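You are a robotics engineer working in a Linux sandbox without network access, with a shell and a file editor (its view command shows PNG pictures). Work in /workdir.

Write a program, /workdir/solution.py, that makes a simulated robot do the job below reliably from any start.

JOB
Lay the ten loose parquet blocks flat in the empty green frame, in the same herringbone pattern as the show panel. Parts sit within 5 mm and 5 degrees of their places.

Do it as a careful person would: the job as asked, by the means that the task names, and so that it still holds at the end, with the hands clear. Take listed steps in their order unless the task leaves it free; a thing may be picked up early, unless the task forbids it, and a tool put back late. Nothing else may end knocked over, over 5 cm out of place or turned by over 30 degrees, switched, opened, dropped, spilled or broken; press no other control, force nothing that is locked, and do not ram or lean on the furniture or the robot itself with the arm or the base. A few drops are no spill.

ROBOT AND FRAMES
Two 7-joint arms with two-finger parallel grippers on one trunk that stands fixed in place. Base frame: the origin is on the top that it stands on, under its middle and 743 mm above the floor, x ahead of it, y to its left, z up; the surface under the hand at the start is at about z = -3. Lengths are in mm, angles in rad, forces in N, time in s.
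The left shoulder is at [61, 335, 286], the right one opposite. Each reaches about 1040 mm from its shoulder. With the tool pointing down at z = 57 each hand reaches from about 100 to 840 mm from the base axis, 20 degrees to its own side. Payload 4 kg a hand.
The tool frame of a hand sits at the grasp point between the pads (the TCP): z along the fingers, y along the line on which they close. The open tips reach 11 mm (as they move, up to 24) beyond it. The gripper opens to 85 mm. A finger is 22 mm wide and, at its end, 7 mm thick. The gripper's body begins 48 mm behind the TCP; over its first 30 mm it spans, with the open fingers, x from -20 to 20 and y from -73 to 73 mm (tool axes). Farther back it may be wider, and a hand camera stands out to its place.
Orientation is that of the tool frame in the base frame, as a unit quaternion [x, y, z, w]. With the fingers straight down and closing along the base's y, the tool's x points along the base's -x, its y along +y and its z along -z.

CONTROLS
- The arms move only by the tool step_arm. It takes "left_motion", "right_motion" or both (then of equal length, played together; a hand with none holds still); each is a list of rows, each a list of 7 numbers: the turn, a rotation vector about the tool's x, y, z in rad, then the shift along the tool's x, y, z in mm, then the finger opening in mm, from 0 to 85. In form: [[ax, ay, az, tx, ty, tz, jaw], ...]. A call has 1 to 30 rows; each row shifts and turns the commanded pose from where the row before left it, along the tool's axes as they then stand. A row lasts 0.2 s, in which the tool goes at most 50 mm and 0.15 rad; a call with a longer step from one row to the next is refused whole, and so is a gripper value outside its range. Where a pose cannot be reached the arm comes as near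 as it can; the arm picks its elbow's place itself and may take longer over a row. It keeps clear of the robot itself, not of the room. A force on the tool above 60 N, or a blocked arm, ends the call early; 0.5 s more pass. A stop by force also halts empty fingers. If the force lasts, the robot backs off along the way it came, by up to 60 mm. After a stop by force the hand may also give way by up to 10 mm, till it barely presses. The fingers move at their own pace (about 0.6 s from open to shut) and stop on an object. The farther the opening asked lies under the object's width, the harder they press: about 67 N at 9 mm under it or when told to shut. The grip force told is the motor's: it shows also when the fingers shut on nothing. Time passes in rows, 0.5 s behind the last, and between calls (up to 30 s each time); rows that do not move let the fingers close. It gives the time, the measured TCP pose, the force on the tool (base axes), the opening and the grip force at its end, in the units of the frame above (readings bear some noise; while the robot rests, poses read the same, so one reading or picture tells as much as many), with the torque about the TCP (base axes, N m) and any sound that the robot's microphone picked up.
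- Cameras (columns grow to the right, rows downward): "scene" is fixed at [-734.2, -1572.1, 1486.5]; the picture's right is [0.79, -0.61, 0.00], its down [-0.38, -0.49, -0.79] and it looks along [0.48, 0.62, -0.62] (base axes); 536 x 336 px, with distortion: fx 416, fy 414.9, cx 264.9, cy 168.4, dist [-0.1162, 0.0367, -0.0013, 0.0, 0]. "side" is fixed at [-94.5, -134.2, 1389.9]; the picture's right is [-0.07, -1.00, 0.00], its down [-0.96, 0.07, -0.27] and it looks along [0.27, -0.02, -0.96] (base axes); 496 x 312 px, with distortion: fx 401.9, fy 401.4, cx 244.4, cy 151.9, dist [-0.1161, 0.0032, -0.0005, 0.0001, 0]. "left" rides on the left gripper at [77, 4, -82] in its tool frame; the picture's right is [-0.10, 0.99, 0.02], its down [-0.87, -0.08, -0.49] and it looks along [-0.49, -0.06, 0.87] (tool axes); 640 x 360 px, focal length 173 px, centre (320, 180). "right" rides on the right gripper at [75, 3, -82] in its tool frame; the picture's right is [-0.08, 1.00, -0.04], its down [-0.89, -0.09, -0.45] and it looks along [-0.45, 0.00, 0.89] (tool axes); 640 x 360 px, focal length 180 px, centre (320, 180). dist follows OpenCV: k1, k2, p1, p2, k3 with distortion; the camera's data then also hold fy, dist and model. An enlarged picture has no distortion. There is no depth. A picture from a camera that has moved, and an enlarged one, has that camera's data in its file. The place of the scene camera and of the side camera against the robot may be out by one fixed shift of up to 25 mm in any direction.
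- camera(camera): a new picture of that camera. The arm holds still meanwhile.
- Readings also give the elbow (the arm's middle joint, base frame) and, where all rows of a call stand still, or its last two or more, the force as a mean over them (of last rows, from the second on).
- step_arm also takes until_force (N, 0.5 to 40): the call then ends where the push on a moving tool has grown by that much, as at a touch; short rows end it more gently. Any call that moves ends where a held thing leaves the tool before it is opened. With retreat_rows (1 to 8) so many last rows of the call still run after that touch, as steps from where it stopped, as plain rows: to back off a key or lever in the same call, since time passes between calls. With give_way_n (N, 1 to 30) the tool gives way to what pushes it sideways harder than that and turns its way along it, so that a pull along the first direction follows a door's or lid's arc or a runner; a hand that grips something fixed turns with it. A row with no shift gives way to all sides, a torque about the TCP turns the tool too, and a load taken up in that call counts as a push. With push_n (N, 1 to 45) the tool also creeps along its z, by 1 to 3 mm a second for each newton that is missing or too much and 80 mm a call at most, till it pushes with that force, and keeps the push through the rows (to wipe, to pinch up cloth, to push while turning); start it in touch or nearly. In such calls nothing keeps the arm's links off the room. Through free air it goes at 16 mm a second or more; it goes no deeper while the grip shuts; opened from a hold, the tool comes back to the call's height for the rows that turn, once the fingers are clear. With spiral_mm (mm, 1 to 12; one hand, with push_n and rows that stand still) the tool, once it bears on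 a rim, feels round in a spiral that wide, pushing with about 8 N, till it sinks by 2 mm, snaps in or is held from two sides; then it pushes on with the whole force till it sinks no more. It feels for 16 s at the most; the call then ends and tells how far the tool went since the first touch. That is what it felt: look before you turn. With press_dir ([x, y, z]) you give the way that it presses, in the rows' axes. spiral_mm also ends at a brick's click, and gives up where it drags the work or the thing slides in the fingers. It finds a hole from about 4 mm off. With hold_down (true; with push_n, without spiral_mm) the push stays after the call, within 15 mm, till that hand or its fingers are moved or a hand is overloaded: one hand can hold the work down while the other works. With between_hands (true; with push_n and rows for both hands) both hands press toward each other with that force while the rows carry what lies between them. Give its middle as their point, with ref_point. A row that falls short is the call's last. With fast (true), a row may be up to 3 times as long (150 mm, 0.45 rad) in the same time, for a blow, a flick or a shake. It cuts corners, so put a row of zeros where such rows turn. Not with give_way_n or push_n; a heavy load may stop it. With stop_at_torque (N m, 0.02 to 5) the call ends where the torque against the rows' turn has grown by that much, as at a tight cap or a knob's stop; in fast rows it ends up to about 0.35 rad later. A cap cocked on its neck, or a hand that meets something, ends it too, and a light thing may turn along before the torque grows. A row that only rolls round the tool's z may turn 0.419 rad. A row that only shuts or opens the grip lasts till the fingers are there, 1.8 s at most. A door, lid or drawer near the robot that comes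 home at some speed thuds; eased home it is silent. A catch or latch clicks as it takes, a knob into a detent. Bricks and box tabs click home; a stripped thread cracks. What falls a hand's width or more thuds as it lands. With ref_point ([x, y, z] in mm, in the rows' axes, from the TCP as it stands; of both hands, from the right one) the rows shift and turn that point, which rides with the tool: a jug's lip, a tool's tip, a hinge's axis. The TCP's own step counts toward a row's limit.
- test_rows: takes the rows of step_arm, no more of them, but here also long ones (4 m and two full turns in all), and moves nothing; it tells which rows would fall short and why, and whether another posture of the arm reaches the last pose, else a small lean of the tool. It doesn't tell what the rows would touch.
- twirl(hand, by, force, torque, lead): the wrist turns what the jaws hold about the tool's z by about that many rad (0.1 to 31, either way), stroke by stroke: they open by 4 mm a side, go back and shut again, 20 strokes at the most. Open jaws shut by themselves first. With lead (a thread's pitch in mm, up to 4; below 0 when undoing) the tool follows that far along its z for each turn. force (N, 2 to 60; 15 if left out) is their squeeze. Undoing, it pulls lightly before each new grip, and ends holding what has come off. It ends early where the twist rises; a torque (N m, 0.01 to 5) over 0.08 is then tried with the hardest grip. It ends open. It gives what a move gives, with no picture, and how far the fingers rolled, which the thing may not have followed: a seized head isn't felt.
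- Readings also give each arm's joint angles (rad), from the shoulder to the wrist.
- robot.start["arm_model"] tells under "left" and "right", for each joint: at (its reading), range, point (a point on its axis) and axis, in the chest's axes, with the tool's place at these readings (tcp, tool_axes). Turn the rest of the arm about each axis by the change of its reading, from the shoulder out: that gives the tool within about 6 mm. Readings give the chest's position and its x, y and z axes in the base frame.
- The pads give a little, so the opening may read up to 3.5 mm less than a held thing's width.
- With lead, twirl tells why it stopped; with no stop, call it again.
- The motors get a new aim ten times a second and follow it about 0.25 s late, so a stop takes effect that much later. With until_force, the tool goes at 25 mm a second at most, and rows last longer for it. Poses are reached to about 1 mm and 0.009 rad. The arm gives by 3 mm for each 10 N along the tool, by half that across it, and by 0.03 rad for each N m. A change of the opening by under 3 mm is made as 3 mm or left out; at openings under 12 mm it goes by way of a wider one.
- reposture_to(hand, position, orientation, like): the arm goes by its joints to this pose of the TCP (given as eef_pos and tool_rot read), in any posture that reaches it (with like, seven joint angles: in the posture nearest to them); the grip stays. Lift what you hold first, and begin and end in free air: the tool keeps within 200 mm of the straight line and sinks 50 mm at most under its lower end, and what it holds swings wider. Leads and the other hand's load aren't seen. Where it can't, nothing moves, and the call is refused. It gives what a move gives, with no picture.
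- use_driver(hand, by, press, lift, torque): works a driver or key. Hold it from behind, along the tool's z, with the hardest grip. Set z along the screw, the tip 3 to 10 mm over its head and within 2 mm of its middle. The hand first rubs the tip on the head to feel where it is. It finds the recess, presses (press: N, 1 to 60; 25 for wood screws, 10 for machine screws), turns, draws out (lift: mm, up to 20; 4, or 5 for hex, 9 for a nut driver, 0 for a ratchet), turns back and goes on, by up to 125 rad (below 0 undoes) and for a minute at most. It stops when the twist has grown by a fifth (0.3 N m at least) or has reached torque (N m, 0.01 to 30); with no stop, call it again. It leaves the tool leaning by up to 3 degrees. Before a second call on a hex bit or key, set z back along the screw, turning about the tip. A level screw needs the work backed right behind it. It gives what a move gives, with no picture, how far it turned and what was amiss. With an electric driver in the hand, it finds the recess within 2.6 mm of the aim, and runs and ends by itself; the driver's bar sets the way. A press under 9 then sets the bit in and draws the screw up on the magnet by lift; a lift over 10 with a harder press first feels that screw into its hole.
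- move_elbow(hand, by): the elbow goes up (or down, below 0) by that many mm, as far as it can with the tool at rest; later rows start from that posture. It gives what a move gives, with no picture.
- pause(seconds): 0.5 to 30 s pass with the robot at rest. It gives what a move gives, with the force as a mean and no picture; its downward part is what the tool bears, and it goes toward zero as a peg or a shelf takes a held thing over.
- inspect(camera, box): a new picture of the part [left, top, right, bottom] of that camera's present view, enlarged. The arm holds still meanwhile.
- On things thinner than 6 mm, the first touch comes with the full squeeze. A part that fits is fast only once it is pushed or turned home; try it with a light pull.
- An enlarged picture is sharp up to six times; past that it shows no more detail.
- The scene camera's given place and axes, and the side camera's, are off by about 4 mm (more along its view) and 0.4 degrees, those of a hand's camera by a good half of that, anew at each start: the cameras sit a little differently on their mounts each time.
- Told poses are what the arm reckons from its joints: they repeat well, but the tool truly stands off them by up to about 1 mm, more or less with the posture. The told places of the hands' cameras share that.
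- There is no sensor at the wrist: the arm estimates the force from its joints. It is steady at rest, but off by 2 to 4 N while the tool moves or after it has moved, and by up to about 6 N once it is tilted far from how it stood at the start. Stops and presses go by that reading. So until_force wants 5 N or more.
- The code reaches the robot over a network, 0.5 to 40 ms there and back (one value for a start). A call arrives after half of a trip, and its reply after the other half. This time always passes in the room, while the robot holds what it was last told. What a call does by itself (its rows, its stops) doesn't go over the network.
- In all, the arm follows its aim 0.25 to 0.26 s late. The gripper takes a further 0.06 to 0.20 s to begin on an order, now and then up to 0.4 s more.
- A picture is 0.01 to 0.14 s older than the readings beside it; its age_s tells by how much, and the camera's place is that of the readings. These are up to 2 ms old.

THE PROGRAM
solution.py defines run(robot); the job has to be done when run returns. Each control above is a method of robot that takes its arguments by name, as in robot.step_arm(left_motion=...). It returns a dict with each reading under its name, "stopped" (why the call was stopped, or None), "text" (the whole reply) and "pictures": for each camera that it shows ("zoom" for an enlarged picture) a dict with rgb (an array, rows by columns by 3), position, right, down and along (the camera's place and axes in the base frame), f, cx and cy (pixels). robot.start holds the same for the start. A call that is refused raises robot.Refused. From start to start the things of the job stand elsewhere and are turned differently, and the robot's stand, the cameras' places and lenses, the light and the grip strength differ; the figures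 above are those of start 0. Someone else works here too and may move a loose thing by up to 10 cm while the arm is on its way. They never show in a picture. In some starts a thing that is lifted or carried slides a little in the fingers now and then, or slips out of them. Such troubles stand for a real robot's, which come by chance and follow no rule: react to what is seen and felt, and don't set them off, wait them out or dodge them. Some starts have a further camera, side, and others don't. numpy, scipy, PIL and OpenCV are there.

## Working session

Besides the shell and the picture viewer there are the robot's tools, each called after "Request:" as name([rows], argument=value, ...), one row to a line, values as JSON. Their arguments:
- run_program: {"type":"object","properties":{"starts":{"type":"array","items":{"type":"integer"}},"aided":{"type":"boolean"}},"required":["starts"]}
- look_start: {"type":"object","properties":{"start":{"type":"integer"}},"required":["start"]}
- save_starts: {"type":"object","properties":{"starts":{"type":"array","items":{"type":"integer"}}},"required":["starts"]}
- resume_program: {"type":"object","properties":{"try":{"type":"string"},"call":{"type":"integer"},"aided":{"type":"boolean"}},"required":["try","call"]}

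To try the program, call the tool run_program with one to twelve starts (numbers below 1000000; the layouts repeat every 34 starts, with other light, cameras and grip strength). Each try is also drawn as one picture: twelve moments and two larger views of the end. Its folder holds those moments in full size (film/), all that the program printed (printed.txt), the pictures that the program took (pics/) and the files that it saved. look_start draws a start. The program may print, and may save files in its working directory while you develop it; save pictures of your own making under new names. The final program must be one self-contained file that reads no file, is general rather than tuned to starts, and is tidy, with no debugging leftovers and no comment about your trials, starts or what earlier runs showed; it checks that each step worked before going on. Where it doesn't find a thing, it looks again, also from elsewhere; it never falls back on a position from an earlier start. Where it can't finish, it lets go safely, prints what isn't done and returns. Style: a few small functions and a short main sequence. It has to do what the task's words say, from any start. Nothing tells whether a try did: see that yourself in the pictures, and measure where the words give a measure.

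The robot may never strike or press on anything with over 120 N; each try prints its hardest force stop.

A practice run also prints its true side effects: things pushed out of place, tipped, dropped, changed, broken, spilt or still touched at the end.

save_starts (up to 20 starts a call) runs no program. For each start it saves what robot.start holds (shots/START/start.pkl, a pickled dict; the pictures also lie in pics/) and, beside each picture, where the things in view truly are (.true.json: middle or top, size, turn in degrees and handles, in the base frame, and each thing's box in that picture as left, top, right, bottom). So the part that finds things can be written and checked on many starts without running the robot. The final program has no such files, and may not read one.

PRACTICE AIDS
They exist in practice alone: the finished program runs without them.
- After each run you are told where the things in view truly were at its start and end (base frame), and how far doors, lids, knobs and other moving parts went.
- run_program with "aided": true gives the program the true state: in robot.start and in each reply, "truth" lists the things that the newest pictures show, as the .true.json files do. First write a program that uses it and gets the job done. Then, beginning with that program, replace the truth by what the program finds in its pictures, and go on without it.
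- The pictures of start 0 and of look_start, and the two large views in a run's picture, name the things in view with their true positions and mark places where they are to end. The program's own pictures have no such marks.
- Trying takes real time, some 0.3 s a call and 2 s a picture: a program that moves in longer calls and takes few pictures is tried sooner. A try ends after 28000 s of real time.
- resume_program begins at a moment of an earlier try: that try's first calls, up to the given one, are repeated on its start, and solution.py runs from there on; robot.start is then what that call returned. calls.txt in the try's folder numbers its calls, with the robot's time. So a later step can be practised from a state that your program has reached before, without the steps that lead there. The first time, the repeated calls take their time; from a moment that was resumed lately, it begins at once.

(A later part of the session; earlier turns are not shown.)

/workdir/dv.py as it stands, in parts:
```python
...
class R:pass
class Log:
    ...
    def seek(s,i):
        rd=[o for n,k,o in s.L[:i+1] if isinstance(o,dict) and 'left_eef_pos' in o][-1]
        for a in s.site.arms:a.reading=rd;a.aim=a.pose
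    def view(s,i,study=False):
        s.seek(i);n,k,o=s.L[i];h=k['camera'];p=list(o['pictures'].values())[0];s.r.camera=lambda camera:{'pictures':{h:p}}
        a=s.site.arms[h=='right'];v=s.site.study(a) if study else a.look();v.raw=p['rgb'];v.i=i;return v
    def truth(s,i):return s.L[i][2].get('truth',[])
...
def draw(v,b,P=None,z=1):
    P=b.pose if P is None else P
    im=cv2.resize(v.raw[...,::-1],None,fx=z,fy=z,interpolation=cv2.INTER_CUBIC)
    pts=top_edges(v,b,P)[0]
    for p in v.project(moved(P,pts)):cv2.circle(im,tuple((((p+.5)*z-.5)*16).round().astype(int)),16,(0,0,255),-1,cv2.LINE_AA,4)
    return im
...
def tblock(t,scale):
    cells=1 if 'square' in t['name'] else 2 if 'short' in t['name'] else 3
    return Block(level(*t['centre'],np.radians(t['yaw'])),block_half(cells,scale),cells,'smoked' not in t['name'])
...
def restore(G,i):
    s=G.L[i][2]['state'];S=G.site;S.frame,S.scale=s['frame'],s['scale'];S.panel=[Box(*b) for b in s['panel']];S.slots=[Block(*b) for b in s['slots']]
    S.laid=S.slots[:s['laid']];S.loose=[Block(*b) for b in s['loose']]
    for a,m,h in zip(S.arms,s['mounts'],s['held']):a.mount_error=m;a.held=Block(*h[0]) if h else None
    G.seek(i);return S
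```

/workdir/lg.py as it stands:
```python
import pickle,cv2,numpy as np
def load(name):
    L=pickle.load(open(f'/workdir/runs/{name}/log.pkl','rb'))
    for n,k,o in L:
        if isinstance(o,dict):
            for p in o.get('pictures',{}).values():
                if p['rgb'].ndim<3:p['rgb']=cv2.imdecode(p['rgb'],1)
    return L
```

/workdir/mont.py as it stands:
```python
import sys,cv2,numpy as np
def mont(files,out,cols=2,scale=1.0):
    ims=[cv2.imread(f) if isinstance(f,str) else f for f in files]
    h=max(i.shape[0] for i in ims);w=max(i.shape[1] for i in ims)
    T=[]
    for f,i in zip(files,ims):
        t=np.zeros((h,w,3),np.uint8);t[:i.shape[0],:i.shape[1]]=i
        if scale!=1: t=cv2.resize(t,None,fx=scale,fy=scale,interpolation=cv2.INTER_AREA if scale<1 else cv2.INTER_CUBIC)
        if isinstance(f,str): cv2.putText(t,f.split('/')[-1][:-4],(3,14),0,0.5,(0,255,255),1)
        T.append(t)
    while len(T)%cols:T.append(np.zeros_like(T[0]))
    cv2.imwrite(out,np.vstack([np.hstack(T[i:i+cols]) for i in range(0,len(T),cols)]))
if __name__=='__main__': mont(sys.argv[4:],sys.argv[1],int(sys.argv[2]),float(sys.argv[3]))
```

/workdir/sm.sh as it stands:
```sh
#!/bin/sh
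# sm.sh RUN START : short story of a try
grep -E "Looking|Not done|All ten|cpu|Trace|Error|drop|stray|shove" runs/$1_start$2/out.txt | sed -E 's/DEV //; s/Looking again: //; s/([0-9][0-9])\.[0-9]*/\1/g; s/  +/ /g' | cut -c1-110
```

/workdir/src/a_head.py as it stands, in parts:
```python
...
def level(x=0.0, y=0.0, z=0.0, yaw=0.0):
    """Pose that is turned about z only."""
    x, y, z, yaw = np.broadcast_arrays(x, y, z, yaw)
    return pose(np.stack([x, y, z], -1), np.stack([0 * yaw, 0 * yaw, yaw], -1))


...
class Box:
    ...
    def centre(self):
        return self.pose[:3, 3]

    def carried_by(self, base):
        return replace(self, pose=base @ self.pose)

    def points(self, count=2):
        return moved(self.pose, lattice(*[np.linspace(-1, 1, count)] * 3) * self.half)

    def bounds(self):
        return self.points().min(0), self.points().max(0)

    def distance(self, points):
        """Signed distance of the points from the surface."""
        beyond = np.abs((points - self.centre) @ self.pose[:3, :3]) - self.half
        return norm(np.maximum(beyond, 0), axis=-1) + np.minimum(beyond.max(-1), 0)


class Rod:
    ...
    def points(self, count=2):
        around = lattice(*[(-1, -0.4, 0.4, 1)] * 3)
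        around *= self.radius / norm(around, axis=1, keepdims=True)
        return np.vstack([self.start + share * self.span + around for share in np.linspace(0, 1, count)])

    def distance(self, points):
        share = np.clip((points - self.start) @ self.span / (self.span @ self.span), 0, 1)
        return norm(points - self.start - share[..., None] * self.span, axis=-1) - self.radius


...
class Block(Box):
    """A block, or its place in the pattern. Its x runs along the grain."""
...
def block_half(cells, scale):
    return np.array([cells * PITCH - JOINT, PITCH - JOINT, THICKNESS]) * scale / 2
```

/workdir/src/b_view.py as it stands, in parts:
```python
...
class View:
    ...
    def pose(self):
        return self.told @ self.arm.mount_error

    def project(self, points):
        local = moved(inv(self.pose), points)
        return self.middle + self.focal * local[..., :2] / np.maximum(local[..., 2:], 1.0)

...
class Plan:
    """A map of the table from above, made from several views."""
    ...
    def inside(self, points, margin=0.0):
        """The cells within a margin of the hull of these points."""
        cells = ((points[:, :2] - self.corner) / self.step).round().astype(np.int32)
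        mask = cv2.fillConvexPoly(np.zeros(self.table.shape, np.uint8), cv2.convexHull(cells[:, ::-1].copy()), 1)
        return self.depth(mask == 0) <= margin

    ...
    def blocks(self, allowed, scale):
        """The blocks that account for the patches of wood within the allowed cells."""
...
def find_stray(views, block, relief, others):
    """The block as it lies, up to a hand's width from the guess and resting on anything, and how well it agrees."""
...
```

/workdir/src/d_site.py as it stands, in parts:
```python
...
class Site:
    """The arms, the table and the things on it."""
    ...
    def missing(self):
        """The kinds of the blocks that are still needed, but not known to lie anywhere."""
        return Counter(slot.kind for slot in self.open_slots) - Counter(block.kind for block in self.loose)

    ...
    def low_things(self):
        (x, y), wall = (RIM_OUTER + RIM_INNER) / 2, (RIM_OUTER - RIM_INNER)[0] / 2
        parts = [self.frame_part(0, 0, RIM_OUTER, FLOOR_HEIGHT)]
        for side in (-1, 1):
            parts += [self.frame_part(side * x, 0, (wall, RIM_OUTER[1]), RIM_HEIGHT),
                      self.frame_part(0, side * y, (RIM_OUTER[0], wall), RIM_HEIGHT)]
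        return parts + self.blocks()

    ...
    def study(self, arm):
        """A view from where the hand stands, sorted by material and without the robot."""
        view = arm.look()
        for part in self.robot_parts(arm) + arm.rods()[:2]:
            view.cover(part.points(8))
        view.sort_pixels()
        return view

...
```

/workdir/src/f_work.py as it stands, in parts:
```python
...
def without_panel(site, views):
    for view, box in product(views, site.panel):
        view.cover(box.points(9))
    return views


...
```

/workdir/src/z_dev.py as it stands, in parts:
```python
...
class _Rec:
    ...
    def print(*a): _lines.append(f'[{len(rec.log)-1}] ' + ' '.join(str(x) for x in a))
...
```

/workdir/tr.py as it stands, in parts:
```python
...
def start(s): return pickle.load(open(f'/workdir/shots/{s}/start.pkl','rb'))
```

Request:
run_program(starts=[12,14,15,17,18,19,20,22], aided=true)

```text
start 12: the program ran to its end; ended at 1043 s after 619 calls; force stops 0; side effects: none; picture: runs/012_start12/film.png
truly, at the start (base frame, mm): long smoked oak block middle [554.0, -134.0, 10.0], turned -45.0 degrees; long oak block middle [723.0, -264.0, 10.0], turned -12.0 degrees; long oak block middle [362.0, 239.0, 10.0], turned 21.0 degrees; short smoked oak block middle [128.0, 42.0, 10.0], turned -80.0 degrees; long oak block middle [222.0, 109.0, 10.0], turned -54.0 degrees; square smoked oak block middle [392.0, -529.0, 10.0], turned -3.0 degrees; square smoked oak block middle [460.0, -588.0, 10.0], turned -85.0 degrees; short smoked oak block middle [578.0, -331.0, 10.0], turned 150.0 degrees; long oak block middle [684.0, -440.0, 10.0], turned 125.0 degrees; long smoked oak block middle [68.0, -162.0, 10.0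], turned 83.0 degrees; show panel middle [608.0, 60.0, 143.0], turned -51.0 degrees; parquet frame middle [349.0, -152.0, 13.0], turned -51.0 degrees
truly, at the end (base frame, mm): long smoked oak block middle [408.0, -265.0, 23.0], turned -141.0 degrees; long oak block middle [382.0, -155.0, 23.0], turned -50.0 degrees; long oak block middle [454.0, -162.0, 23.0], turned -50.0 degrees; short smoked oak block middle [356.0, -241.0, 23.0], turned -141.0 degrees; long oak block middle [242.0, -141.0, 23.0], turned -51.0 degrees; square smoked oak block middle [389.0, -84.0, 23.0], turned 39.0 degrees; square smoked oak block middle [305.0, -219.0, 23.0], turned 39.0 degrees; short smoked oak block middle [338.0, -61.0, 23.0], turned -141.0 degrees; long oak block middle [312.0, -148.0, 23.0], turned 129.0 degrees; long smoked oak block middle [288.0, -38.0, 23.0], turned 39.0 degrees; parquet frame middle [349.0, -152.0, 13.0], turned -51.0 degrees; show panel middle [608.0, 60.0, 143.0], turned -51.0 degrees

start 14: the program ran to its end; ended at 1474 s after 734 calls; force stops 0; side effects: none; picture: runs/012_start14/film.png
truly, at the start (base frame, mm): long smoked oak block middle [231.0, -256.0, 8.0], turned 124.0 degrees; long oak block middle [517.0, 497.0, 8.0], turned -109.0 degrees; long oak block middle [333.0, -53.0, 8.0], turned -92.0 degrees; short smoked oak block middle [158.0, -83.0, 8.0], turned 94.0 degrees; long oak block middle [215.0, 512.0, 8.0], turned 174.0 degrees; square smoked oak block middle [-23.0, -129.0, 8.0], turned 46.0 degrees; square smoked oak block middle [456.0, 55.0, 8.0], turned 88.0 degrees; short smoked oak block middle [79.0, 461.0, 8.0], turned -139.0 degrees; long oak block middle [490.0, -70.0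, 8.0], turned -37.0 degrees; long smoked oak block middle [416.0, 580.0, 8.0], turned 90.0 degrees; show panel middle [610.0, 205.0, 127.0], turned -93.0 degrees; parquet frame middle [275.0, 220.0, 10.0], turned -93.0 degrees
truly, at the end (base frame, mm): long smoked oak block middle [306.0, 347.0, 21.0], turned 177.0 degrees; long oak block middle [348.0, 143.0, 21.0], turned -93.0 degrees; long oak block middle [249.0, 248.0, 21.0], turned -93.0 degrees; short smoked oak block middle [330.0, 296.0, 21.0], turned 177.0 degrees; long oak block middle [201.0, 301.0, 21.0], turned 87.0 degrees; square smoked oak block middle [351.0, 244.0, 21.0], turned -3.0 degrees; square smoked oak block middle [197.0, 199.0, 21.0], turned 177.0 degrees; short smoked oak block middle [220.0, 148.0, 21.0], turned 177.0 degrees; long oak block middle [298.0, 195.0, 21.0], turned -92.0 degrees; long smoked oak block middle [243.0, 94.0, 21.0], turned -2.0 degrees

start 15: the program ran to its end; ended at 748 s after 423 calls; force stops 0; side effects: none; picture: runs/012_start15/film.png
truly, at the start (base frame, mm): long smoked oak block middle [427.0, 2.0, 11.0], turned -83.0 degrees; long oak block middle [69.0, 531.0, 11.0], turned 139.0 degrees; long oak block middle [251.0, 505.0, 11.0], turned -92.0 degrees; short smoked oak block middle [579.0, 500.0, 11.0], turned -178.0 degrees; long oak block middle [346.0, 502.0, 11.0], turned -110.0 degrees; square smoked oak block middle [30.0, 119.0, 11.0], turned 1.0 degrees; square smoked oak block middle [102.0, -127.0, 11.0], turned 90.0 degrees; short smoked oak block middle [397.0, -176.0, 11.0], turned -34.0 degrees; long oak block middle [319.0, -54.0, 11.0], turned 68.0 degrees; long smoked oak block middle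 [234.0, -255.0, 11.0], turned 45.0 degrees; show panel middle [596.0, 206.0, 143.0], turned -94.0 degrees; parquet frame middle [262.0, 232.0, 13.0], turned -94.0 degrees
truly, at the end (base frame, mm): long smoked oak block middle [226.0, 105.0, 24.0], turned -4.0 degrees; long oak block middle [333.0, 151.0, 24.0], turned -95.0 degrees; long oak block middle [237.0, 261.0, 24.0], turned -94.0 degrees; short smoked oak block middle [204.0, 160.0, 24.0], turned 176.0 degrees; long oak block middle [285.0, 206.0, 24.0], turned -94.0 degrees; square smoked oak block middle [182.0, 213.0, 24.0], turned -4.0 degrees; square smoked oak block middle [340.0, 254.0, 24.0], turned 176.0 degrees; short smoked oak block middle [318.0, 307.0, 24.0], turned -4.0 degrees; long oak block middle [190.0, 316.0, 24.0], turned 86.0 degrees; long smoked oak block middle [299.0, 359.0, 24.0], turned -4.0 degrees

start 17: the program ran to its end; ended at 873 s after 491 calls; force stops 0; side effects: none; picture: runs/012_start17/film.png
truly, at the start (base frame, mm): long smoked oak block middle [497.0, 473.0, 6.0], turned -146.0 degrees; long oak block middle [120.0, -139.0, 6.0], turned -38.0 degrees; long oak block middle [334.0, -171.0, 6.0], turned 30.0 degrees; short smoked oak block middle [283.0, 468.0, 6.0], turned -78.0 degrees; long oak block middle [240.0, -79.0, 6.0], turned -53.0 degrees; square smoked oak block middle [-61.0, 94.0, 6.0], turned -24.0 degrees; square smoked oak block middle [410.0, 37.0, 6.0], turned 174.0 degrees; short smoked oak block middle [102.0, 74.0, 6.0], turned -99.0 degrees; long oak block middle [757.0, 335.0, 6.0], turned 150.0 degrees; long smoked oak block middle [595.0, 389.0, 6.0], turned -144.0 degrees; show panel middle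 [623.0, 36.0, 133.0], turned -131.0 degrees; parquet frame middle [355.0, 224.0, 8.0], turned -131.0 degrees
truly, at the end (base frame, mm): long smoked oak block middle [461.0, 305.0, 19.0], turned 139.0 degrees; long oak block middle [357.0, 190.0, 19.0], turned 49.0 degrees; long oak block middle [348.0, 335.0, 19.0], turned -131.0 degrees; short smoked oak block middle [265.0, 202.0, 19.0], turned -41.0 degrees; long oak block middle [352.0, 263.0, 19.0], turned -131.0 degrees; square smoked oak block middle [280.0, 258.0, 19.0], turned 139.0 degrees; square smoked oak block middle [431.0, 195.0, 19.0], turned -41.0 degrees; short smoked oak block middle [446.0, 250.0, 19.0], turned 139.0 degrees; long oak block middle [362.0, 116.0, 19.0], turned 49.0 degrees; long smoked oak block middle [250.0, 145.0, 19.0], turned 139.0 degrees

start 18: the program ran to its end; ended at 1875 s after 782 calls; force stops 0; side effects: none; picture: runs/012_start18/film.png
truly, at the start (base frame, mm): long smoked oak block middle [475.0, -233.0, 2.0], turned -34.0 degrees; long oak block middle [324.0, -268.0, 2.0], turned -55.0 degrees; long oak block middle [213.0, 326.0, 2.0], turned -167.0 degrees; short smoked oak block middle [164.0, -233.0, 2.0], turned 91.0 degrees; long oak block middle [412.0, 237.0, 2.0], turned 164.0 degrees; square smoked oak block middle [254.0, -387.0, 2.0], turned 158.0 degrees; square smoked oak block middle [459.0, -109.0, 2.0], turned -160.0 degrees; short smoked oak block middle [-26.0, 268.0, 2.0], turned 89.0 degrees; long oak block middle [378.0, -407.0, 2.0], turned 173.0 degrees; long smoked oak block middle [396.0, 416.0, 2.0], turned -91.0 degrees; show panel middle [616.0, 52.0, 131.0], turned -89.0 degrees; parquet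 frame middle [282.0, 45.0, 3.0], turned -89.0 degrees; glide carton middle [634.0, -504.0, 20.0], turned -67.0 degrees
truly, at the end (base frame, mm): long smoked oak block middle [301.0, 161.0, 13.0], turned -179.0 degrees; long oak block middle [257.0, 69.0, 13.0], turned -89.0 degrees; long oak block middle [304.0, 24.0, 13.0], turned 92.0 degrees; short smoked oak block middle [324.0, 116.0, 13.0], turned -179.0 degrees; long oak block middle [351.0, -21.0, 13.0], turned 92.0 degrees; square smoked oak block middle [348.0, 71.0, 13.0], turned -179.0 degrees; square smoked oak block middle [212.0, 22.0, 13.0], turned -179.0 degrees; short smoked oak block middle [236.0, -23.0, 13.0], turned 1.0 degrees; long oak block middle [210.0, 113.0, 13.0], turned -89.0 degrees; long smoked oak block middle [260.0, -69.0, 13.0], turned -178.0 degrees; show panel middle [616.0, 52.0, 131.0], turned -89.0 degrees

start 19: the program ran to its end; ended at 1003 s after 510 calls; force stops 0; side effects: hb block8 was dropped, not set down; picture: runs/012_start19/film.png
truly, at the start (base frame, mm): long smoked oak block middle [464.0, -427.0, 6.0], turned -158.0 degrees; long oak block middle [213.0, 302.0, 6.0], turned -55.0 degrees; long oak block middle [89.0, 153.0, 6.0], turned 82.0 degrees; short smoked oak block middle [178.0, -269.0, 6.0], turned 92.0 degrees; long oak block middle [619.0, -199.0, 6.0], turned 145.0 degrees; square smoked oak block middle [227.0, -394.0, 6.0], turned 149.0 degrees; square smoked oak block middle [95.0, -106.0, 6.0], turned 77.0 degrees; short smoked oak block middle [402.0, -211.0, 6.0], turned -78.0 degrees; long oak block middle [487.0, 279.0, 6.0], turned 6.0 degrees; long smoked oak block middle [343.0, 363.0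, 6.0], turned -84.0 degrees; show panel middle [593.0, 74.0, 126.0], turned -80.0 degrees; parquet frame middle [323.0, 36.0, 8.0], turned -85.0 degrees; glide carton middle [690.0, -520.0, 24.0], turned -55.0 degrees
truly, at the end (base frame, mm): long smoked oak block middle [335.0, 168.0, 18.0], turned 5.0 degrees; long oak block middle [346.0, 27.0, 18.0], turned -85.0 degrees; long oak block middle [294.0, 69.0, 18.0], turned 95.0 degrees; short smoked oak block middle [280.0, -28.0, 18.0], turned 5.0 degrees; long oak block middle [243.0, 112.0, 18.0], turned -85.0 degrees; square smoked oak block middle [389.0, 78.0, 18.0], turned -175.0 degrees; square smoked oak block middle [252.0, 17.0, 18.0], turned 5.0 degrees; short smoked oak block middle [361.0, 123.0, 18.0], turned -175.0 degrees; long oak block middle [399.0, -16.0, 18.0], turned -85.0 degrees; long smoked oak block middle [309.0, -72.0, 18.0], turned -175.0 degrees; show panel middle [593.0, 74.0, 126.0], turned -80.0 degrees; parquet frame middle [322.0, 46.0, 8.0], turned -85.0 degrees

start 20: the program ran to its end; ended at 897 s after 506 calls; force stops 0; side effects: hb block7 was dropped, not set down; picture: runs/012_start20/film.png
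truly, at the start (base frame, mm): long smoked oak block middle [352.0, -320.0, 1.0], turned -56.0 degrees; long oak block middle [514.0, -262.0, 1.0], turned 85.0 degrees; long oak block middle [300.0, 360.0, 1.0], turned -28.0 degrees; short smoked oak block middle [161.0, -256.0, 1.0], turned 149.0 degrees; long oak block middle [347.0, 204.0, 1.0], turned -129.0 degrees; square smoked oak block middle [232.0, -448.0, 1.0], turned 30.0 degrees; square smoked oak block middle [488.0, -480.0, 1.0], turned -114.0 degrees; short smoked oak block middle [152.0, 192.0, 1.0], turned -17.0 degrees; long oak block middle [475.0, 277.0, 1.0], turned -84.0 degrees; long smoked oak block middle [595.0, -415.0, 1.0], turned 4.0 degrees; show panel middle [669.0, -57.0, 131.0], turned -84.0 degrees; parquet frame middle [339.0, -52.0, 3.0], turned -87.0 degrees
truly, at the end (base frame, mm): long smoked oak block middle [358.0, 86.0, 13.0], turned 2.0 degrees; long oak block middle [361.0, -54.0, 13.0], turned 92.0 degrees; long oak block middle [410.0, -98.0, 13.0], turned -88.0 degrees; short smoked oak block middle [382.0, 40.0, 13.0], turned -178.0 degrees; long oak block middle [313.0, -8.0, 13.0], turned -88.0 degrees; square smoked oak block middle [406.0, -5.0, 13.0], turned -178.0 degrees; square smoked oak block middle [268.0, -56.0, 13.0], turned 2.0 degrees; short smoked oak block middle [293.0, -102.0, 13.0], turned 2.0 degrees; long oak block middle [266.0, 36.0, 13.0], turned -88.0 degrees; long smoked oak block middle [318.0, -148.0, 13.0], turned 2.0 degrees; parquet frame middle [339.0, -32.0, 3.0], turned -88.0 degrees; show panel middle [669.0, -57.0, 131.0], turned -84.0 degrees

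start 22: the program ran to its end; ended at 1213 s after 643 calls; force stops 0; side effects: none; picture: runs/012_start22/film.png
truly, at the start (base frame, mm): long smoked oak block middle [481.0, 154.0, 10.0], turned 76.0 degrees; long oak block middle [196.0, 8.0, 10.0], turned 105.0 degrees; long oak block middle [258.0, 536.0, 10.0], turned -137.0 degrees; short smoked oak block middle [406.0, 509.0, 10.0], turned -8.0 degrees; long oak block middle [500.0, 348.0, 10.0], turned 87.0 degrees; square smoked oak block middle [55.0, 178.0, 10.0], turned -138.0 degrees; square smoked oak block middle [263.0, -180.0, 10.0], turned 89.0 degrees; short smoked oak block middle [488.0, -63.0, 10.0], turned -151.0 degrees; long oak block middle [122.0, 538.0, 10.0], turned -99.0 degrees; long smoked oak block middle [401.0, -21.0, 10.0], turned 63.0 degrees; parquet frame middle [328.0, 260.0, 12.0], turned -96.0 degrees; show panel middle [661.0, 223.0, 136.0], turned -96.0 degrees
truly, at the end (base frame, mm): long smoked oak block middle [291.0, 148.0, 22.0], turned -6.0 degrees; long oak block middle [266.0, 339.0, 22.0], turned 84.0 degrees; long oak block middle [348.0, 237.0, 22.0], turned 84.0 degrees; short smoked oak block middle [273.0, 198.0, 22.0], turned -6.0 degrees; long oak block middle [306.0, 288.0, 22.0], turned 84.0 degrees; square smoked oak block middle [255.0, 247.0, 22.0], turned 174.0 degrees; square smoked oak block middle [400.0, 278.0, 22.0], turned -7.0 degrees; short smoked oak block middle [382.0, 326.0, 22.0], turned 174.0 degrees; long oak block middle [389.0, 185.0, 22.0], turned -96.0 degrees; long smoked oak block middle [365.0, 375.0, 22.0], turned 174.0 degrees
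```

```bash
cd /workdir; sed -i 's/s\/DEV \/\/;/s\/DEV \/\/; s\/np.float64\/\/g;/' sm.sh; for s in 19 20 14; do echo "--- $s"; ./sm.sh 012 $s | grep -v "slipped"; done
```

```text
--- 19
[98] drop2 2 1
[122] stray [256 7.8] 4 [0.88, 0.19] 0.88 (1, False) False [254 7.99 20 ] [0.04 0.04]
[297] drop2 8 12
[321] stray [315 -87] 4 [0.78, 0.4] 0.78 (3, False) False [318 -83 18] [-0.01 -0.05]
[321] shove right [318 -82 53 ] [-11 3.32 -0. ]
[326] shoved [309 -80 52] [3.4, -4.0, 10] None
[350] stray [307 -79] 4 [0.63, 0.7] 0.7 (3, False) True [309 -92 6.56] [-0.03 0.07]
[350] shove left [ 313 -132 53] [-5.89 65 0. ]
[355] shoved [312 -95 48] [-0.1, 1.1, 5.5] stopped in row 18 (left hand): the force on the tool changed by as 
[379] stray [310 -93] 4 [0.64, 0.49] 0.64 (3, False) False [308 -74 19] [ 0.06 -0.01]
[379] shove right [307 -74 53 ] [27 3.38 0. ]
[384] shoved [334 -72 52] [-4.0, -3.8, 8.3] None
[408] stray [335 -72 ] 4 [0.88, 0.39] 0.88 (3, False) False [335 -70 18] [-0. -0.02]
[408] shove left [335 -70 53] [-27 -2.81 0. ]
[413] shoved [311 -74 52] [4.6, 0.5, 9.0] None
[437] stray [308 -73] 4 [0.83, 0.61] 0.83 (3, False) False [310 -74 18] [-0.02 -0.01]
[437] shove right [311 -74 53] [-4.91 4.59 -0. ]
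[442] shoved [308 -70 53 ] [4.1, -6.7, 9.7] None
[462] drop2 9 4
[486] stray [397 10] 4 [1.0, 0.56] 1.0 (3, True) False [399 -17 17] [-0.01 -0. ]
[486] shove left [399 -17 52] [-3.28 4.44 0. ]
[491] shoved [399 -16 52] [1.9, -1.9, 9.0] None
[510] All ten blocks are laid as the panel shows.
[510] cpu 159
--- 20
[67] drop2 1 2
[92] stray [357 66] 4 [0.86, 0.75] 0.86 (3, False) False [357 64 14] [-0.02 0.03]
[154] drop2 2 15
[179] stray [277 -84] 4 [0.95, 0.22] 0.95 (1, False) False [275 -87 12] [0.01 0.01]
[282] drop2 5 1
[306] stray [ 298 -122] 4 [0.79, 0.68] 0.79 (2, False) False [ 297 -125 13] [-0. 0.01]
[306] shove right [ 297 -125 47] [-4.48 4.69 -0. ]
[311] shoved [ 294 -120 47] [2.8, -4.0, 11] None
[380] drop2 8 8
[404] stray [ 325 -172] 4 [0.63, 0.68] 0.68 (3, False) True [ 322 -174 6.19] [-0.02 0.24]
[404] shove left [ 324 -217 52] [-2.4 65 0. ]
[409] shoved [ 322 -163 47 ] [-0.2, -1.3, 4.7] stopped in row 22 (left hand): the force on the tool changed by
[433] stray [ 321 -160] 4 [0.75, 0.57] 0.75 (3, False) False [ 320 -149 15] [ 0. -0.04]
[433] shove right [ 320 -148 50] [-4.36 4.35 -0. ]
[438] shoved [ 317 -144 47] [2.9, -5.3, 8.7] None
[458] drop2 9 3
[482] stray [ 412 -102] 4 [1.0, 0.81] 1.0 (3, True) False [409 -99 12] [-0. 0.]
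[482] shove left [409 -99 46] [-2.39 3.96 0. ]
[487] shoved [409 -97 47 ] [1.6, -3.0, 6.3] None
[506] All ten blocks are laid as the panel shows.
[506] cpu 149
--- 14
[94] stray [312 340] 4 [0.64, 0.42] 0.64 (3, False) False [313 336 33] [0.03 0.03]
[212] drop2 3 15
[239] stray [256 236] 4 [1.0, 0.57] 1.0 (3, True) False [259 239 19] [0.01 0. ]
[239] shove right [259 239 54] [-12 11 0. ]
[244] shoved [250 250 56] [3.8, -4.0, 11] None
[269] stray [246 250] 4 [0.96, 0.76] 0.96 (3, True) False [250 247 19] [-0.02 -0.05]
[269] shove left [257 243 53] [-3.39 3.15 0. ]
[274] shoved [255 245 58] [2.7, -2.1, 9.6] None
[367] drop2 7 12
[393] stray [356 237] 4 [0.74, 0.3] 0.74 (1, False) False [351 235 19] [ 0.04 -0. ]
[393] shove left [351 235 54] [-2.97 11 0. ]
[398] shoved [351 244 56] [2.1, -4.3, 9.8] None
[424] stray [349 247] 4 [0.6, 0.24] 0.6 (1, False) False [354 242 17] [-0.08 0.02]
[424] shove left [355 242 52] [ -1.09 -27 0. ]
[429] shoved [355 215 56] [1.3, 3.8, 10] None
[455] stray [354 214] 4 [0.72, 0.2] 0.72 (1, False) False [348 217 19] [0.05 0.04]
[515] drop2 8 18
[542] stray [251 88] 4 [0.81, 0.6] 0.81 (3, False) False [250 94 21] [-0.02 -0.02]
[542] shove left [250 94 56 ] [-8.91 4.02 -0. ]
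[547] shoved [243 95 56] [2.3, -2.9, 7.5] None
[571] stray [241 98] 4 [0.67, 0.22] 0.67 (3, False) False [245 95 23] [-0.02 0.01]
[571] shove right [246 95 58] [-4.55 3.66 -0. ]
[576] shoved [244 99 56] [3.5, -3.0, 10] None
[586] a block is not where it was
[624] drop2 9 4
[650] stray [349 140] 4 [0.97, 0.76] 0.97 (3, True) False [347 139 26] [-0. 0.14]
[650] shove left [345 139 61] [-2.47 6.46 -0. ]
[655] shoved [345 142 63] [0.2, -4.5, 9.0] None
[680] stray [343 144] 4 [0.96, 0.66] 0.96 (3, True) False [348 139 26] [-0.01 0.15]
[680] shove left [346 139 61] [27 -1.17 0. ]
[685] shoved [372 137 55] [-4.1, 0.0, 11] None
[710] stray [373 137] 4 [0.96, 0.77] 0.96 (3, True) False [348 139 20] [0.01 0. ]
[710] shove left [348 139 56] [-3.62 6.02 0. ]
[715] shoved [347 143 56 ] [0.9, -3.4, 10] None
[734] All ten blocks are laid as the panel shows.
[734] cpu 242
```

```bash
cd /workdir && for s in 12 15 17 18 22; do echo "--- $s"; ./sm.sh 012 $s | grep -v "slipped"; done
```

```text
--- 12
[44] drop2 0 8
[68] stray [ 247 -141] 4 [0.83, 0.37] 0.83 (3, True) False [ 245 -141 24] [-0. -0.02]
[198] drop2 4 19
[223] stray [350 -63] 4 [0.7, 0.26] 0.7 (2, False) False [349 -68 35] [ 0.13 -0.04]
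[301] drop2 5 5
[327] stray [ 359 -240] 4 [0.87, 0.41] 0.87 (2, False) False [ 360 -241 22] [-0.03 0.02]
[327] shove right [ 360 -241 58] [-8.43 0.19 0. ]
[332] shoved [ 356 -240 58] [3.1, -1.3, 9.7] None
[376] drop2 7 1
[400] stray [388 -84] 4 [0.86, 0.52] 0.86 (1, False) False [389 -84 28] [0.01 0.07]
[410] the fingers missed a block
[434] stray [395 -91] 4 [0.82, 0.36] 0.82 (1, False) False [400 -98 26] [ 0.04 -0.07]
[538] drop2 9 18
[563] stray [ 464 -161] 4 [0.85, 0.46] 0.85 (3, True) False [ 458 -163 36] [0.09 0.09]
[619] All ten blocks are laid as the panel shows.
[619] cpu 168
--- 15
[55] a block is not where it was
[196] no clear way was found for the left arm
[196] no clear way was found for the left arm
[373] drop2 9 13
[399] stray [337 140] 4 [1.0, 0.79] 1.0 (3, True) False [334 150 24] [-0.01 -0. ]
[399] shove left [334 150 59 ] [-3.12 2.55 -0. ]
[404] shoved [334 150 59] [1.7, -1.4, 7.8] None
[423] All ten blocks are laid as the panel shows.
[423] cpu 114
--- 17
[71] drop2 1 13
[96] stray [459 295] 4 [0.74, 0.66] 0.74 (3, False) False [456 297 30] [0.1 0.03]
[296] drop2 7 19
[322] stray [430 181] 4 [0.87, 0.58] 0.87 (1, False) False [423 183 24] [0.22 0. ]
[410] drop2 9 16
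[435] stray [363 107] 4 [0.84, 0.47] 0.84 (3, True) False [358 112 27] [-0.1 0.01]
[491] All ten blocks are laid as the panel shows.
[491] cpu 121
--- 18
[69] drop2 1 17
[94] stray [310 152] 4 [0.59, 0.4] 0.59 (3, False) False [306 154 23] [0.03 0.04]
[105] stray [580 665] 4 [0.11, 0.19] 0.19 (3, False) True [538 775 5.56] [0.07 0.12]
[114] stray [646 605] 4 [0.22, 0.32] 0.32 (3, False) True [731 507 6.45] [-0.01 -0.06]
[125] stray [ 628 -487] 4 [0.22, 0.37] 0.37 (3, False) True [ 743 -400 21] [-0.01 0.06]
[138] stray [-29 398] 4 [0.61, 0.18] 0.18 (3, False) True [-14 356 27] [-0.11 0.29]
[150] stray [ 646 -565] 4 [0.29, 0.41] 0.41 (3, False) True [ 753 -461 3.15] [-0.04 -0.47]
[168] something is in the way of a block
[202] stray [317 147] 4 [0.53, 0.4] 0.53 (3, False) False [307 153 25] [-0. 0.05]
[211] stray [592 599] 4 [0.22, 0.2] 0.22 (3, False) False [698 636 3.97] [ 0. -0.27]
[224] stray [-83 569] 4 [0.12, 0.1] 0.12 (3, False) False [-190 624 6.53] [0.07 0.13]
[239] stray [ 709 -595] 4 [0.33, 0.41] 0.41 (3, False) True [ 760 -552 3.91] [0.06 0.23]
[253] stray [ -11 -430] 4 [0.35, 0.49] 0.49 (3, False) True [ 76 -328 21] [0.06 0.13]
[267] stray [ 637 -553] 4 [0.22, 0.28] 0.28 (3, False) True [ 754 -443 0.53] [ 0.13 -0.41]
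[275] stray [ 601 -481] 4 [0.3, 0.22] 0.3 (3, False) False [ 707 -482 6.56] [-0.01 0.08]
[287] stray [574 677] 4 [0.19, 0.13] 0.19 (3, False) False [528 788 -3.83] [0.04 0.08]
[303] something is in the way of a block
[336] stray [316 147] 4 [0.43, 0.41] 0.43 (3, False) False [311 151 27 ] [-0.01 0.1 ]
[346] stray [577 671] 4 [0.17, 0.19] 0.19 (3, False) True [534 780 9.9 ] [0.05 0.17]
[357] stray [613 599] 4 [0.28, 0.27] 0.28 (3, False) False [712 574 3. ] [-0.1 -0.18]
[368] stray [ 706 -601] 4 [0.27, 0.28] 0.28 (3, False) True [ 751 -522 9.08] [-0.1 0.02]
[380] stray [ 655 -442] 4 [0.29, 0.38] 0.38 (3, False) True [ 765 -408 -0.17] [-0.23 -0.14]
[392] stray [-17 434] 4 [0.17, 0.23] 0.23 (3, False) True [ 20 360 24] [-0.25 0.2 ]
[406] stray [ 676 -526] 4 [0.3, 0.4] 0.4 (3, False) True [ 754 -554 4.2 ] [ 0.21 -0.24]
[415] stray [ 598 -508] 4 [0.25, 0.17] 0.25 (3, False) False [ 713 -475 2.37] [-0.09 0.09]
[433] something is in the way of a block
[467] stray [319 146] 4 [0.66, 0.3] 0.66 (3, False) False [315 146 21] [0.08 0.04]
[473] a block is not where it was
[499] stray [344 146] 4 [0.64, 0.24] 0.64 (3, False) False [315 146 26] [-0.04 -0.03]
[734] drop2 9 7
[758] stray [355 -22] 4 [0.92, 0.71] 0.92 (3, True) False [351 -21 11] [ 0. -0.]
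[758] shove left [351 -21 45] [-2.97 4.14 0. ]
[763] shoved [351 -20 47] [1.1, -0.9, 8.7] None
[782] All ten blocks are laid as the panel shows.
[782] cpu 389
--- 22
[70] a block is not where it was
[109] drop2 0 9
[134] stray [268 308] 4 [0.99, 0.72] 0.99 (3, True) False [271 331 20] [0.01 0.01]
[360] stray [410 246] 4 [0.99, 0.29] 0.99 (1, False) False [401 223 28] [ 0.01 -0.37]
[431] drop2 7 10
[457] stray [406 271] 4 [0.82, 0.34] 0.82 (1, False) False [398 274 25] [ 0.17 -0.05]
[457] shove left [396 274 59] [-0.92 6.94 -0. ]
[462] shoved [398 279 56 ] [0.3, -5.1, 9.7] None
[488] stray [396 281] 4 [0.92, 0.29] 0.92 (1, False) False [397 277 20] [-0.06 -0.01]
[488] shove left [398 277 54] [0.26 4.19 0. ]
[493] shoved [397 277 55] [-4.5, -7.0, 11] None
[511] drop2 8 15
[538] stray [297 142] 4 [0.79, 0.58] 0.79 (3, False) False [299 146 20] [-0. -0.02]
[538] shove left [299 147 54] [-9.24 5.88 0. ]
[543] shoved [293 149 56 ] [3.3, -4.4, 8.2] None
[567] stray [290 152] 4 [0.76, 0.53] 0.76 (3, False) False [295 147 23] [-0.04 -0.03]
[567] shove right [295 148 57] [-5.42 4.78 -0. ]
[572] shoved [293 152 55] [4.8, -4.5, 9.7] None
[593] drop2 9 2
[619] stray [390 186] 4 [0.98, 0.52] 0.98 (3, True) False [389 183 20 ] [0.01 0. ]
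[619] shove left [389 182 54] [-1.45 5.9 0. ]
[624] shoved [388 186 55] [0.8, -4.4, 8.6] None
[643] All ten blocks are laid as the panel shows.
[643] cpu 200
```

```bash
cd /workdir && cat > t32.py <<'E'
exec(open('dv.py').read())
ims=[]
for s,i in((18,94),(19,350),(14,424)):
    G=Log(f'012_start{s}');P=[p for p in G.pics if p<=i][-4:];S=restore(G,i)
    for p in P:
        v=G.view(p);im=(255*(v.raw[...,::-1]/255.)**.75).astype(np.uint8);ims.append(im[20:280,160:480])
mont(ims,'v/a.png',4)
E
python3 t32.py
```

```text
(no output)
```

View /workdir/v/a.png

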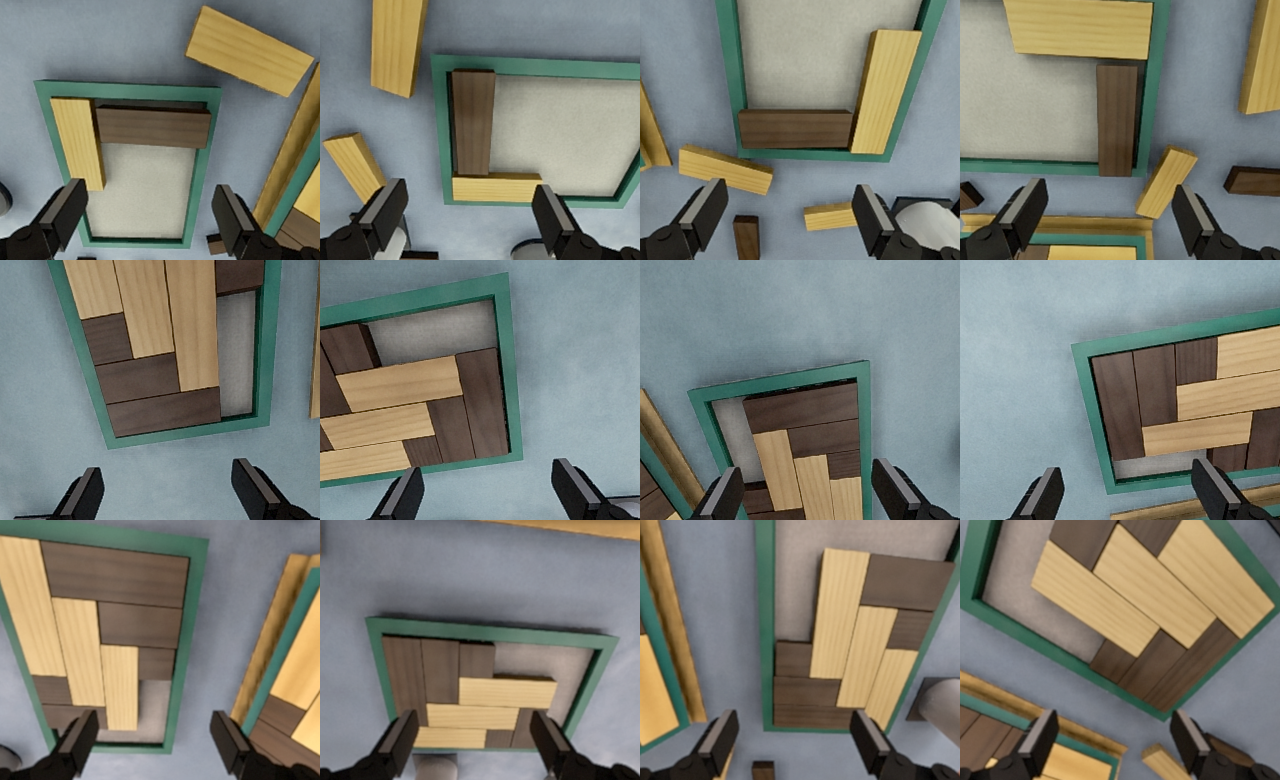

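```bash
cd /workdir && cat > mk_stray.py <<'E'
exec(open('dv.py').read())
cases=[]
for d in sorted(sum([glob.glob(f'runs/{r}_start*') for r in sys.argv[1:]],[])):
    G=Log(d[5:]);seen=set()
    for ln in open(d+'/out.txt'):
        m=re.match(r'\[(\d+)\] DEV stray \[(.*?)\] (\d)',ln)
        if not m or m[1] in seen:continue
        seen.add(m[1]);i=int(m[1]);spot=np.array(m[2].split(),float);P=[p for p in G.pics if p<=i][-int(m[3]):];S=restore(G,i)
        T={tuple(t['centre']):t for p in P for t in G.truth(p) if 'block' in t['name']}
        laid=[s.carried_by(S.frame) for s in S.laid]
        un=[t for t in T.values() if all(norm(t['centre']-b.centre)>8 for b in laid+S.loose) and abs(t['centre'][:2]-spot).max()<105]
        if not un and sum(not c['truth'] for c in cases)>14:continue
        cases.append(dict(name=d[5:8]+'/'+d[14:],i=i,spot=spot,state=G.L[i][2]['state'],truth=un,start={k:v for k,v in G.L[0][2].items() if k!='truth'} if 0 else None,
           pics=[(G.L[p][1]['camera'],G.L[p][2]['pictures'],{k:v for k,v in (G.seek(p) or S.arms[0].reading).items() if k[:4] in('left','righ')}) for p in P]))
pickle.dump(cases,open('stray.pkl','wb'));print(len(cases))
E
python3 mk_stray.py 011 012
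cat > b_stray.py <<'E'
exec(open('dv.py').read())
if len(sys.argv)>2:exec(open(sys.argv[2]).read())
from multiprocessing import Pool
C=pickle.load(open('stray.pkl','rb'));r=R();r.start=pickle.load(open('shots/0/start.pkl','rb'))
def setup(c):
    S=Site(r);s=c['state'];S.frame,S.scale=s['frame'],s['scale'];S.panel=[Box(*b) for b in s['panel']];S.slots=[Block(*b) for b in s['slots']];S.laid=S.slots[:s['laid']];S.loose=[Block(*b) for b in s['loose']]
    V=[]
    for h,p,rd in c['pics']:
        for a,m in zip(S.arms,s['mounts']):a.reading=rd;a.mount_error=m
        r.camera=lambda camera:{'pictures':p};v=S.study(S.arms[h=='right']);v.raw=p[h]['rgb'];V.append(v)
    S.plan=Plan([],(350,0),1000,3,S.table,S.table+22);return S,without_panel(S,V)
def one(k):
    c=C[k];S,V=setup(c)
    relief = np.max([np.where(S.plan.inside(t.points()), t.bounds()[1][2], S.table) for t in S.low_things() + S.panel[:1]], 0)
    t=max(c['truth'],key=lambda t:t['centre'][2]) if c['truth'] else None
    cells,oak=tblock(t,1).kind if t else (list(S.missing()) or [(3,False)])[0]
    F=[find_stray(V,Block(level(*c['spot']),block_half(cells,S.scale)[ax],cells,oak),partial(S.plan.lookup,relief),S.blocks()) for ax in ([0,1,2],[0,2,1])]
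    room=[min(x.distance(b.points(5)).min() for x in S.low_things()) for b,q in F]
    j=np.argmax([q*(m>-7) for (b,q),m in zip(F,room)]);b,q=F[j];q*=room[j]>-7
    if not t:return k,None,q,''
    e=b.centre-t['centre'];tt=min(t['tilt'],180-t['tilt']);et=np.degrees(np.arccos(min(1,abs(b.pose[2,2-j]))))-tt
    return k,(*e,et),q,f"{b.kind} {j} {[round(float(f[1]),2) for f in F]} tilt {tt}"
if __name__=='__main__' and sys.argv[1]!='x':
    out=Pool(2).map(one,range(len(C)),1)
    for k,e,q,s in out:
        if e and (norm(e[:3])>4.5 or abs(e[3])>4 or q<.7):print(k,C[k]['name'],C[k]['i'],np.round(e,1),s)
    E=np.array([e for k,e,q,s in out if e]);print(len(E),'median',np.median(abs(E),0),'p90',np.percentile(abs(E),90,axis=0),'false',np.sort([q for k,e,q,s in out if not e])[::-1][:8])
E
export OMP_NUM_THREADS=1 OPENBLAS_NUM_THREADS=1; time python3 b_stray.py a
```

```text
106
1 011/0 398 [-0.   0.4  3.7 -7.7] (3, False) 0 [0.65, 0.59] tilt 20
6 011/0 607 [-1.   2.4  4.9  1.5] (3, True) 0 [0.81, 0.6] tilt 0
9 011/0 687 [-0.5  1.   4.8  3.4] (3, True) 0 [0.87, 0.67] tilt 0
18 011/16 464 [-1.1 -0.2  1.4  0.1] (3, True) 0 [0.68, 0.5] tilt 14
20 011/16 572 [-0.2 -2.3  2.   8.4] (1, False) 0 [0.65, 0.33] tilt 0
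24 011/16 768 [ 0.  -0.9  1.   0.7] (1, False) 0 [0.68, 0.22] tilt 0
41 011/4 793 [-0.6  0.1  1.1 -7. ] (3, False) 0 [0.63, 0.46] tilt 19
42 011/4 839 [-0.9 -3.3  1.9 -7.6] (3, False) 0 [0.58, 0.47] tilt 11
46 011/4 941 [-0.8  0.1  1.5 -4.1] (3, False) 0 [0.86, 0.5] tilt 20
48 011/4 1013 [-1.   0.   0.6 -5.1] (3, False) 0 [0.87, 0.41] tilt 20
49 011/4 1054 [-0.9  1.8  0.3 -6.5] (3, False) 0 [0.86, 0.31] tilt 20
50 011/4 1095 [-0.8  0.1  1.  -4.1] (3, False) 0 [0.88, 0.4] tilt 19
59 012/12 223 [-1.4 -2.   5.2 -0.6] (2, False) 0 [0.7, 0.27] tilt 9
61 012/12 400 [-1.5 -0.3  6.   3. ] (1, False) 0 [0.88, 0.28] tilt 0
62 012/12 434 [-0.7 -0.1  1.   8.1] (1, False) 0 [0.76, 0.3] tilt 0
64 012/14 94 [-1.5  2.   6.4 -2.5] (3, False) 0 [0.68, 0.46] tilt 6
68 012/14 424 [ 4.5 -1.  -4.   4.9] (1, False) 0 [0.6, 0.23] tilt 0
70 012/14 542 [-1.  -2.3  5.9  4.3] (3, False) 0 [0.63, 0.59] tilt 0
76 012/17 96 [-0.4  2.   4.9 -0.2] (3, False) 0 [0.74, 0.57] tilt 6
79 012/18 94 [-1.   2.   3.9 -3.4] (3, False) 0 [0.6, 0.35] tilt 6
81 012/18 202 [-1.3  1.3  5.8 -3.2] (3, False) 0 [0.53, 0.36] tilt 6
82 012/18 336 [-0.6  2.4  7.6 -0.7] (3, False) 0 [0.43, 0.37] tilt 6
83 012/18 467 [-1.6 -0.1  8.3 -4.5] (3, False) 0 [0.64, 0.19] tilt 6
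88 012/19 350 [ 0.1 -3.5 -0.1  1.8] (3, False) 0 [0.62, 0.35] tilt 0
89 012/19 379 [-1.5 -2.9  1.   3.7] (3, False) 0 [0.64, 0.48] tilt 0
96 012/20 404 [-1.5 -1.3  2.1  0.5] (3, False) 0 [0.7, 0.68] tilt 0
97 012/20 433 [-0.8 -2.8  2.6  4.2] (3, False) 0 [0.68, 0.52] tilt 0
100 012/22 360 [ -4.6  -0.3   1.9 -14.7] (1, False) 0 [0.64, 0.3] tilt 23
101 012/22 457 [-3.1  0.5 -2.2 -9.5] (1, False) 0 [0.81, 0.3] tilt 20
91 median [0.55 0.49 1.06 1.69] p90 [1.5  1.99 4.78 4.88] false [0.66 0.46 0.43 0.39 0.36 0.32 0.19 0.17]
real	2m59.018s
user	5m35.042s
sys	0m13.045s
```

```bash
cd /workdir && cat > var1.py <<'E'
def nearest_edges(view, pixels, normals, reach, tints):
    offsets = np.arange(-reach.max(initial=2) - 3, reach.max(initial=2) + 3.1, 0.5)
    sideways = np.multiply.outer((-1.5, 0, 1.5), normals[:, ::-1] * (1, -1))[:, :, None]
    spots = np.moveaxis(pixels[:, None] + offsets[:, None] * normals[:, None] + sideways, -1, 0)[::-1]
    profiles = np.stack([ndimage.map_coordinates(view.rgb[..., k], spots, order=1).mean(0) for k in range(3)], -1)
    usable = ndimage.minimum_filter1d(ndimage.map_coordinates(view.clear, spots, order=0).min(0), 13)[:, 6:-6]
    logs = np.log(profiles + 6)
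    unlike = np.minimum(np.maximum.accumulate(np.abs(logs - logs[:, :1]).max(-1), 1), 0.45)
    offsets = offsets[6:-6]
    contrast = norm(profiles[:, 7:-5] - profiles[:, 5:-7], axis=-1) * usable
    merit = np.sqrt(contrast) * np.clip((unlike[:, 9:-3] - unlike[:, 3:-9]) / 0.25, 0.2, 1)
    away = np.abs(offsets / reach[:, None])
    peak = (merit * (1 - 0.4 * away ** 2) * (away < 1.1)).argmax(1)
    near = np.abs(np.arange(len(offsets)) - peak[:, None]) <= 3
    crest = np.maximum(contrast - 0.7 * (contrast * near).max(1, keepdims=True), 0) * near + 1e-9
    return crest @ offsets / crest.sum(1), np.minimum(merit[np.arange(len(peak)), peak] / 3, 1)
E
cat > t33.py <<'E'
import sys;ks=[int(k) for k in sys.argv[2:]];sys.argv=['','x']+[a for a in sys.argv[1:2] if a!='-']
exec(open('b_stray.py').read())
ims=[];fb=fit_box
for k in ks:
    got=[]
    def fit_box(V,b,*a):
        p,q=fb(V,b,*a);got.append((V,b,p,q));return p,q
    print(one(k));V,b,p,q=got[0];print(b.centre-C[k]['truth'][0]['centre'],b.pose[2,:2])
    for v in V:
        v.raw=(255*(v.raw/255.)**.7).astype(np.uint8);im=draw(v,b,p,2);c=(v.project(b.centre[None])[0]*2).astype(int);im=np.pad(im,((160,160),(160,160),(0,0)));ims.append(im[c[1]:c[1]+320,c[0]:c[0]+320])
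mont(ims,'v/a.png',4)
E
python3 t33.py - 82 64 49 100
```

```text
(82, (np.float64(-0.6732197984843538), np.float64(2.5306284763595386), np.float64(7.899223482079524), np.float64(0.5291790907813017)), np.float64(0.4244791666666667), '(3, False) 0 [0.42, 0.24] tilt 6')
[-1.78  2.54  7.13] [0.01 0.13]
(64, (np.float64(-1.4748219954668116), np.float64(2.0787085781867063), np.float64(6.360800343082516), np.float64(-2.47590255787872)), np.float64(0.65625), '(3, False) 0 [0.66, 0.46] tilt 6')
[-3.23  2.59  6.6 ] [ 0.02 -0.01]
(49, (np.float64(-0.8249744940081882), np.float64(-1.92257192551628), np.float64(0.8518509759115354), np.float64(-10.464129143925355)), np.float64(0.6484375), '(3, False) 0 [0.65, 0.26] tilt 20')
[-1.49 -4.97  1.64] [ 0.03 -0.2 ]
(100, (np.float64(-4.623172530937893), np.float64(-0.3035679235952671), np.float64(1.8038298658013403), np.float64(-14.710553508925665)), np.float64(0.6276041666666666), '(1, False) 0 [0.63, 0.32] tilt 23')
[-6.44 -0.34  0.59] [ 0.16 -0.1 ]
```

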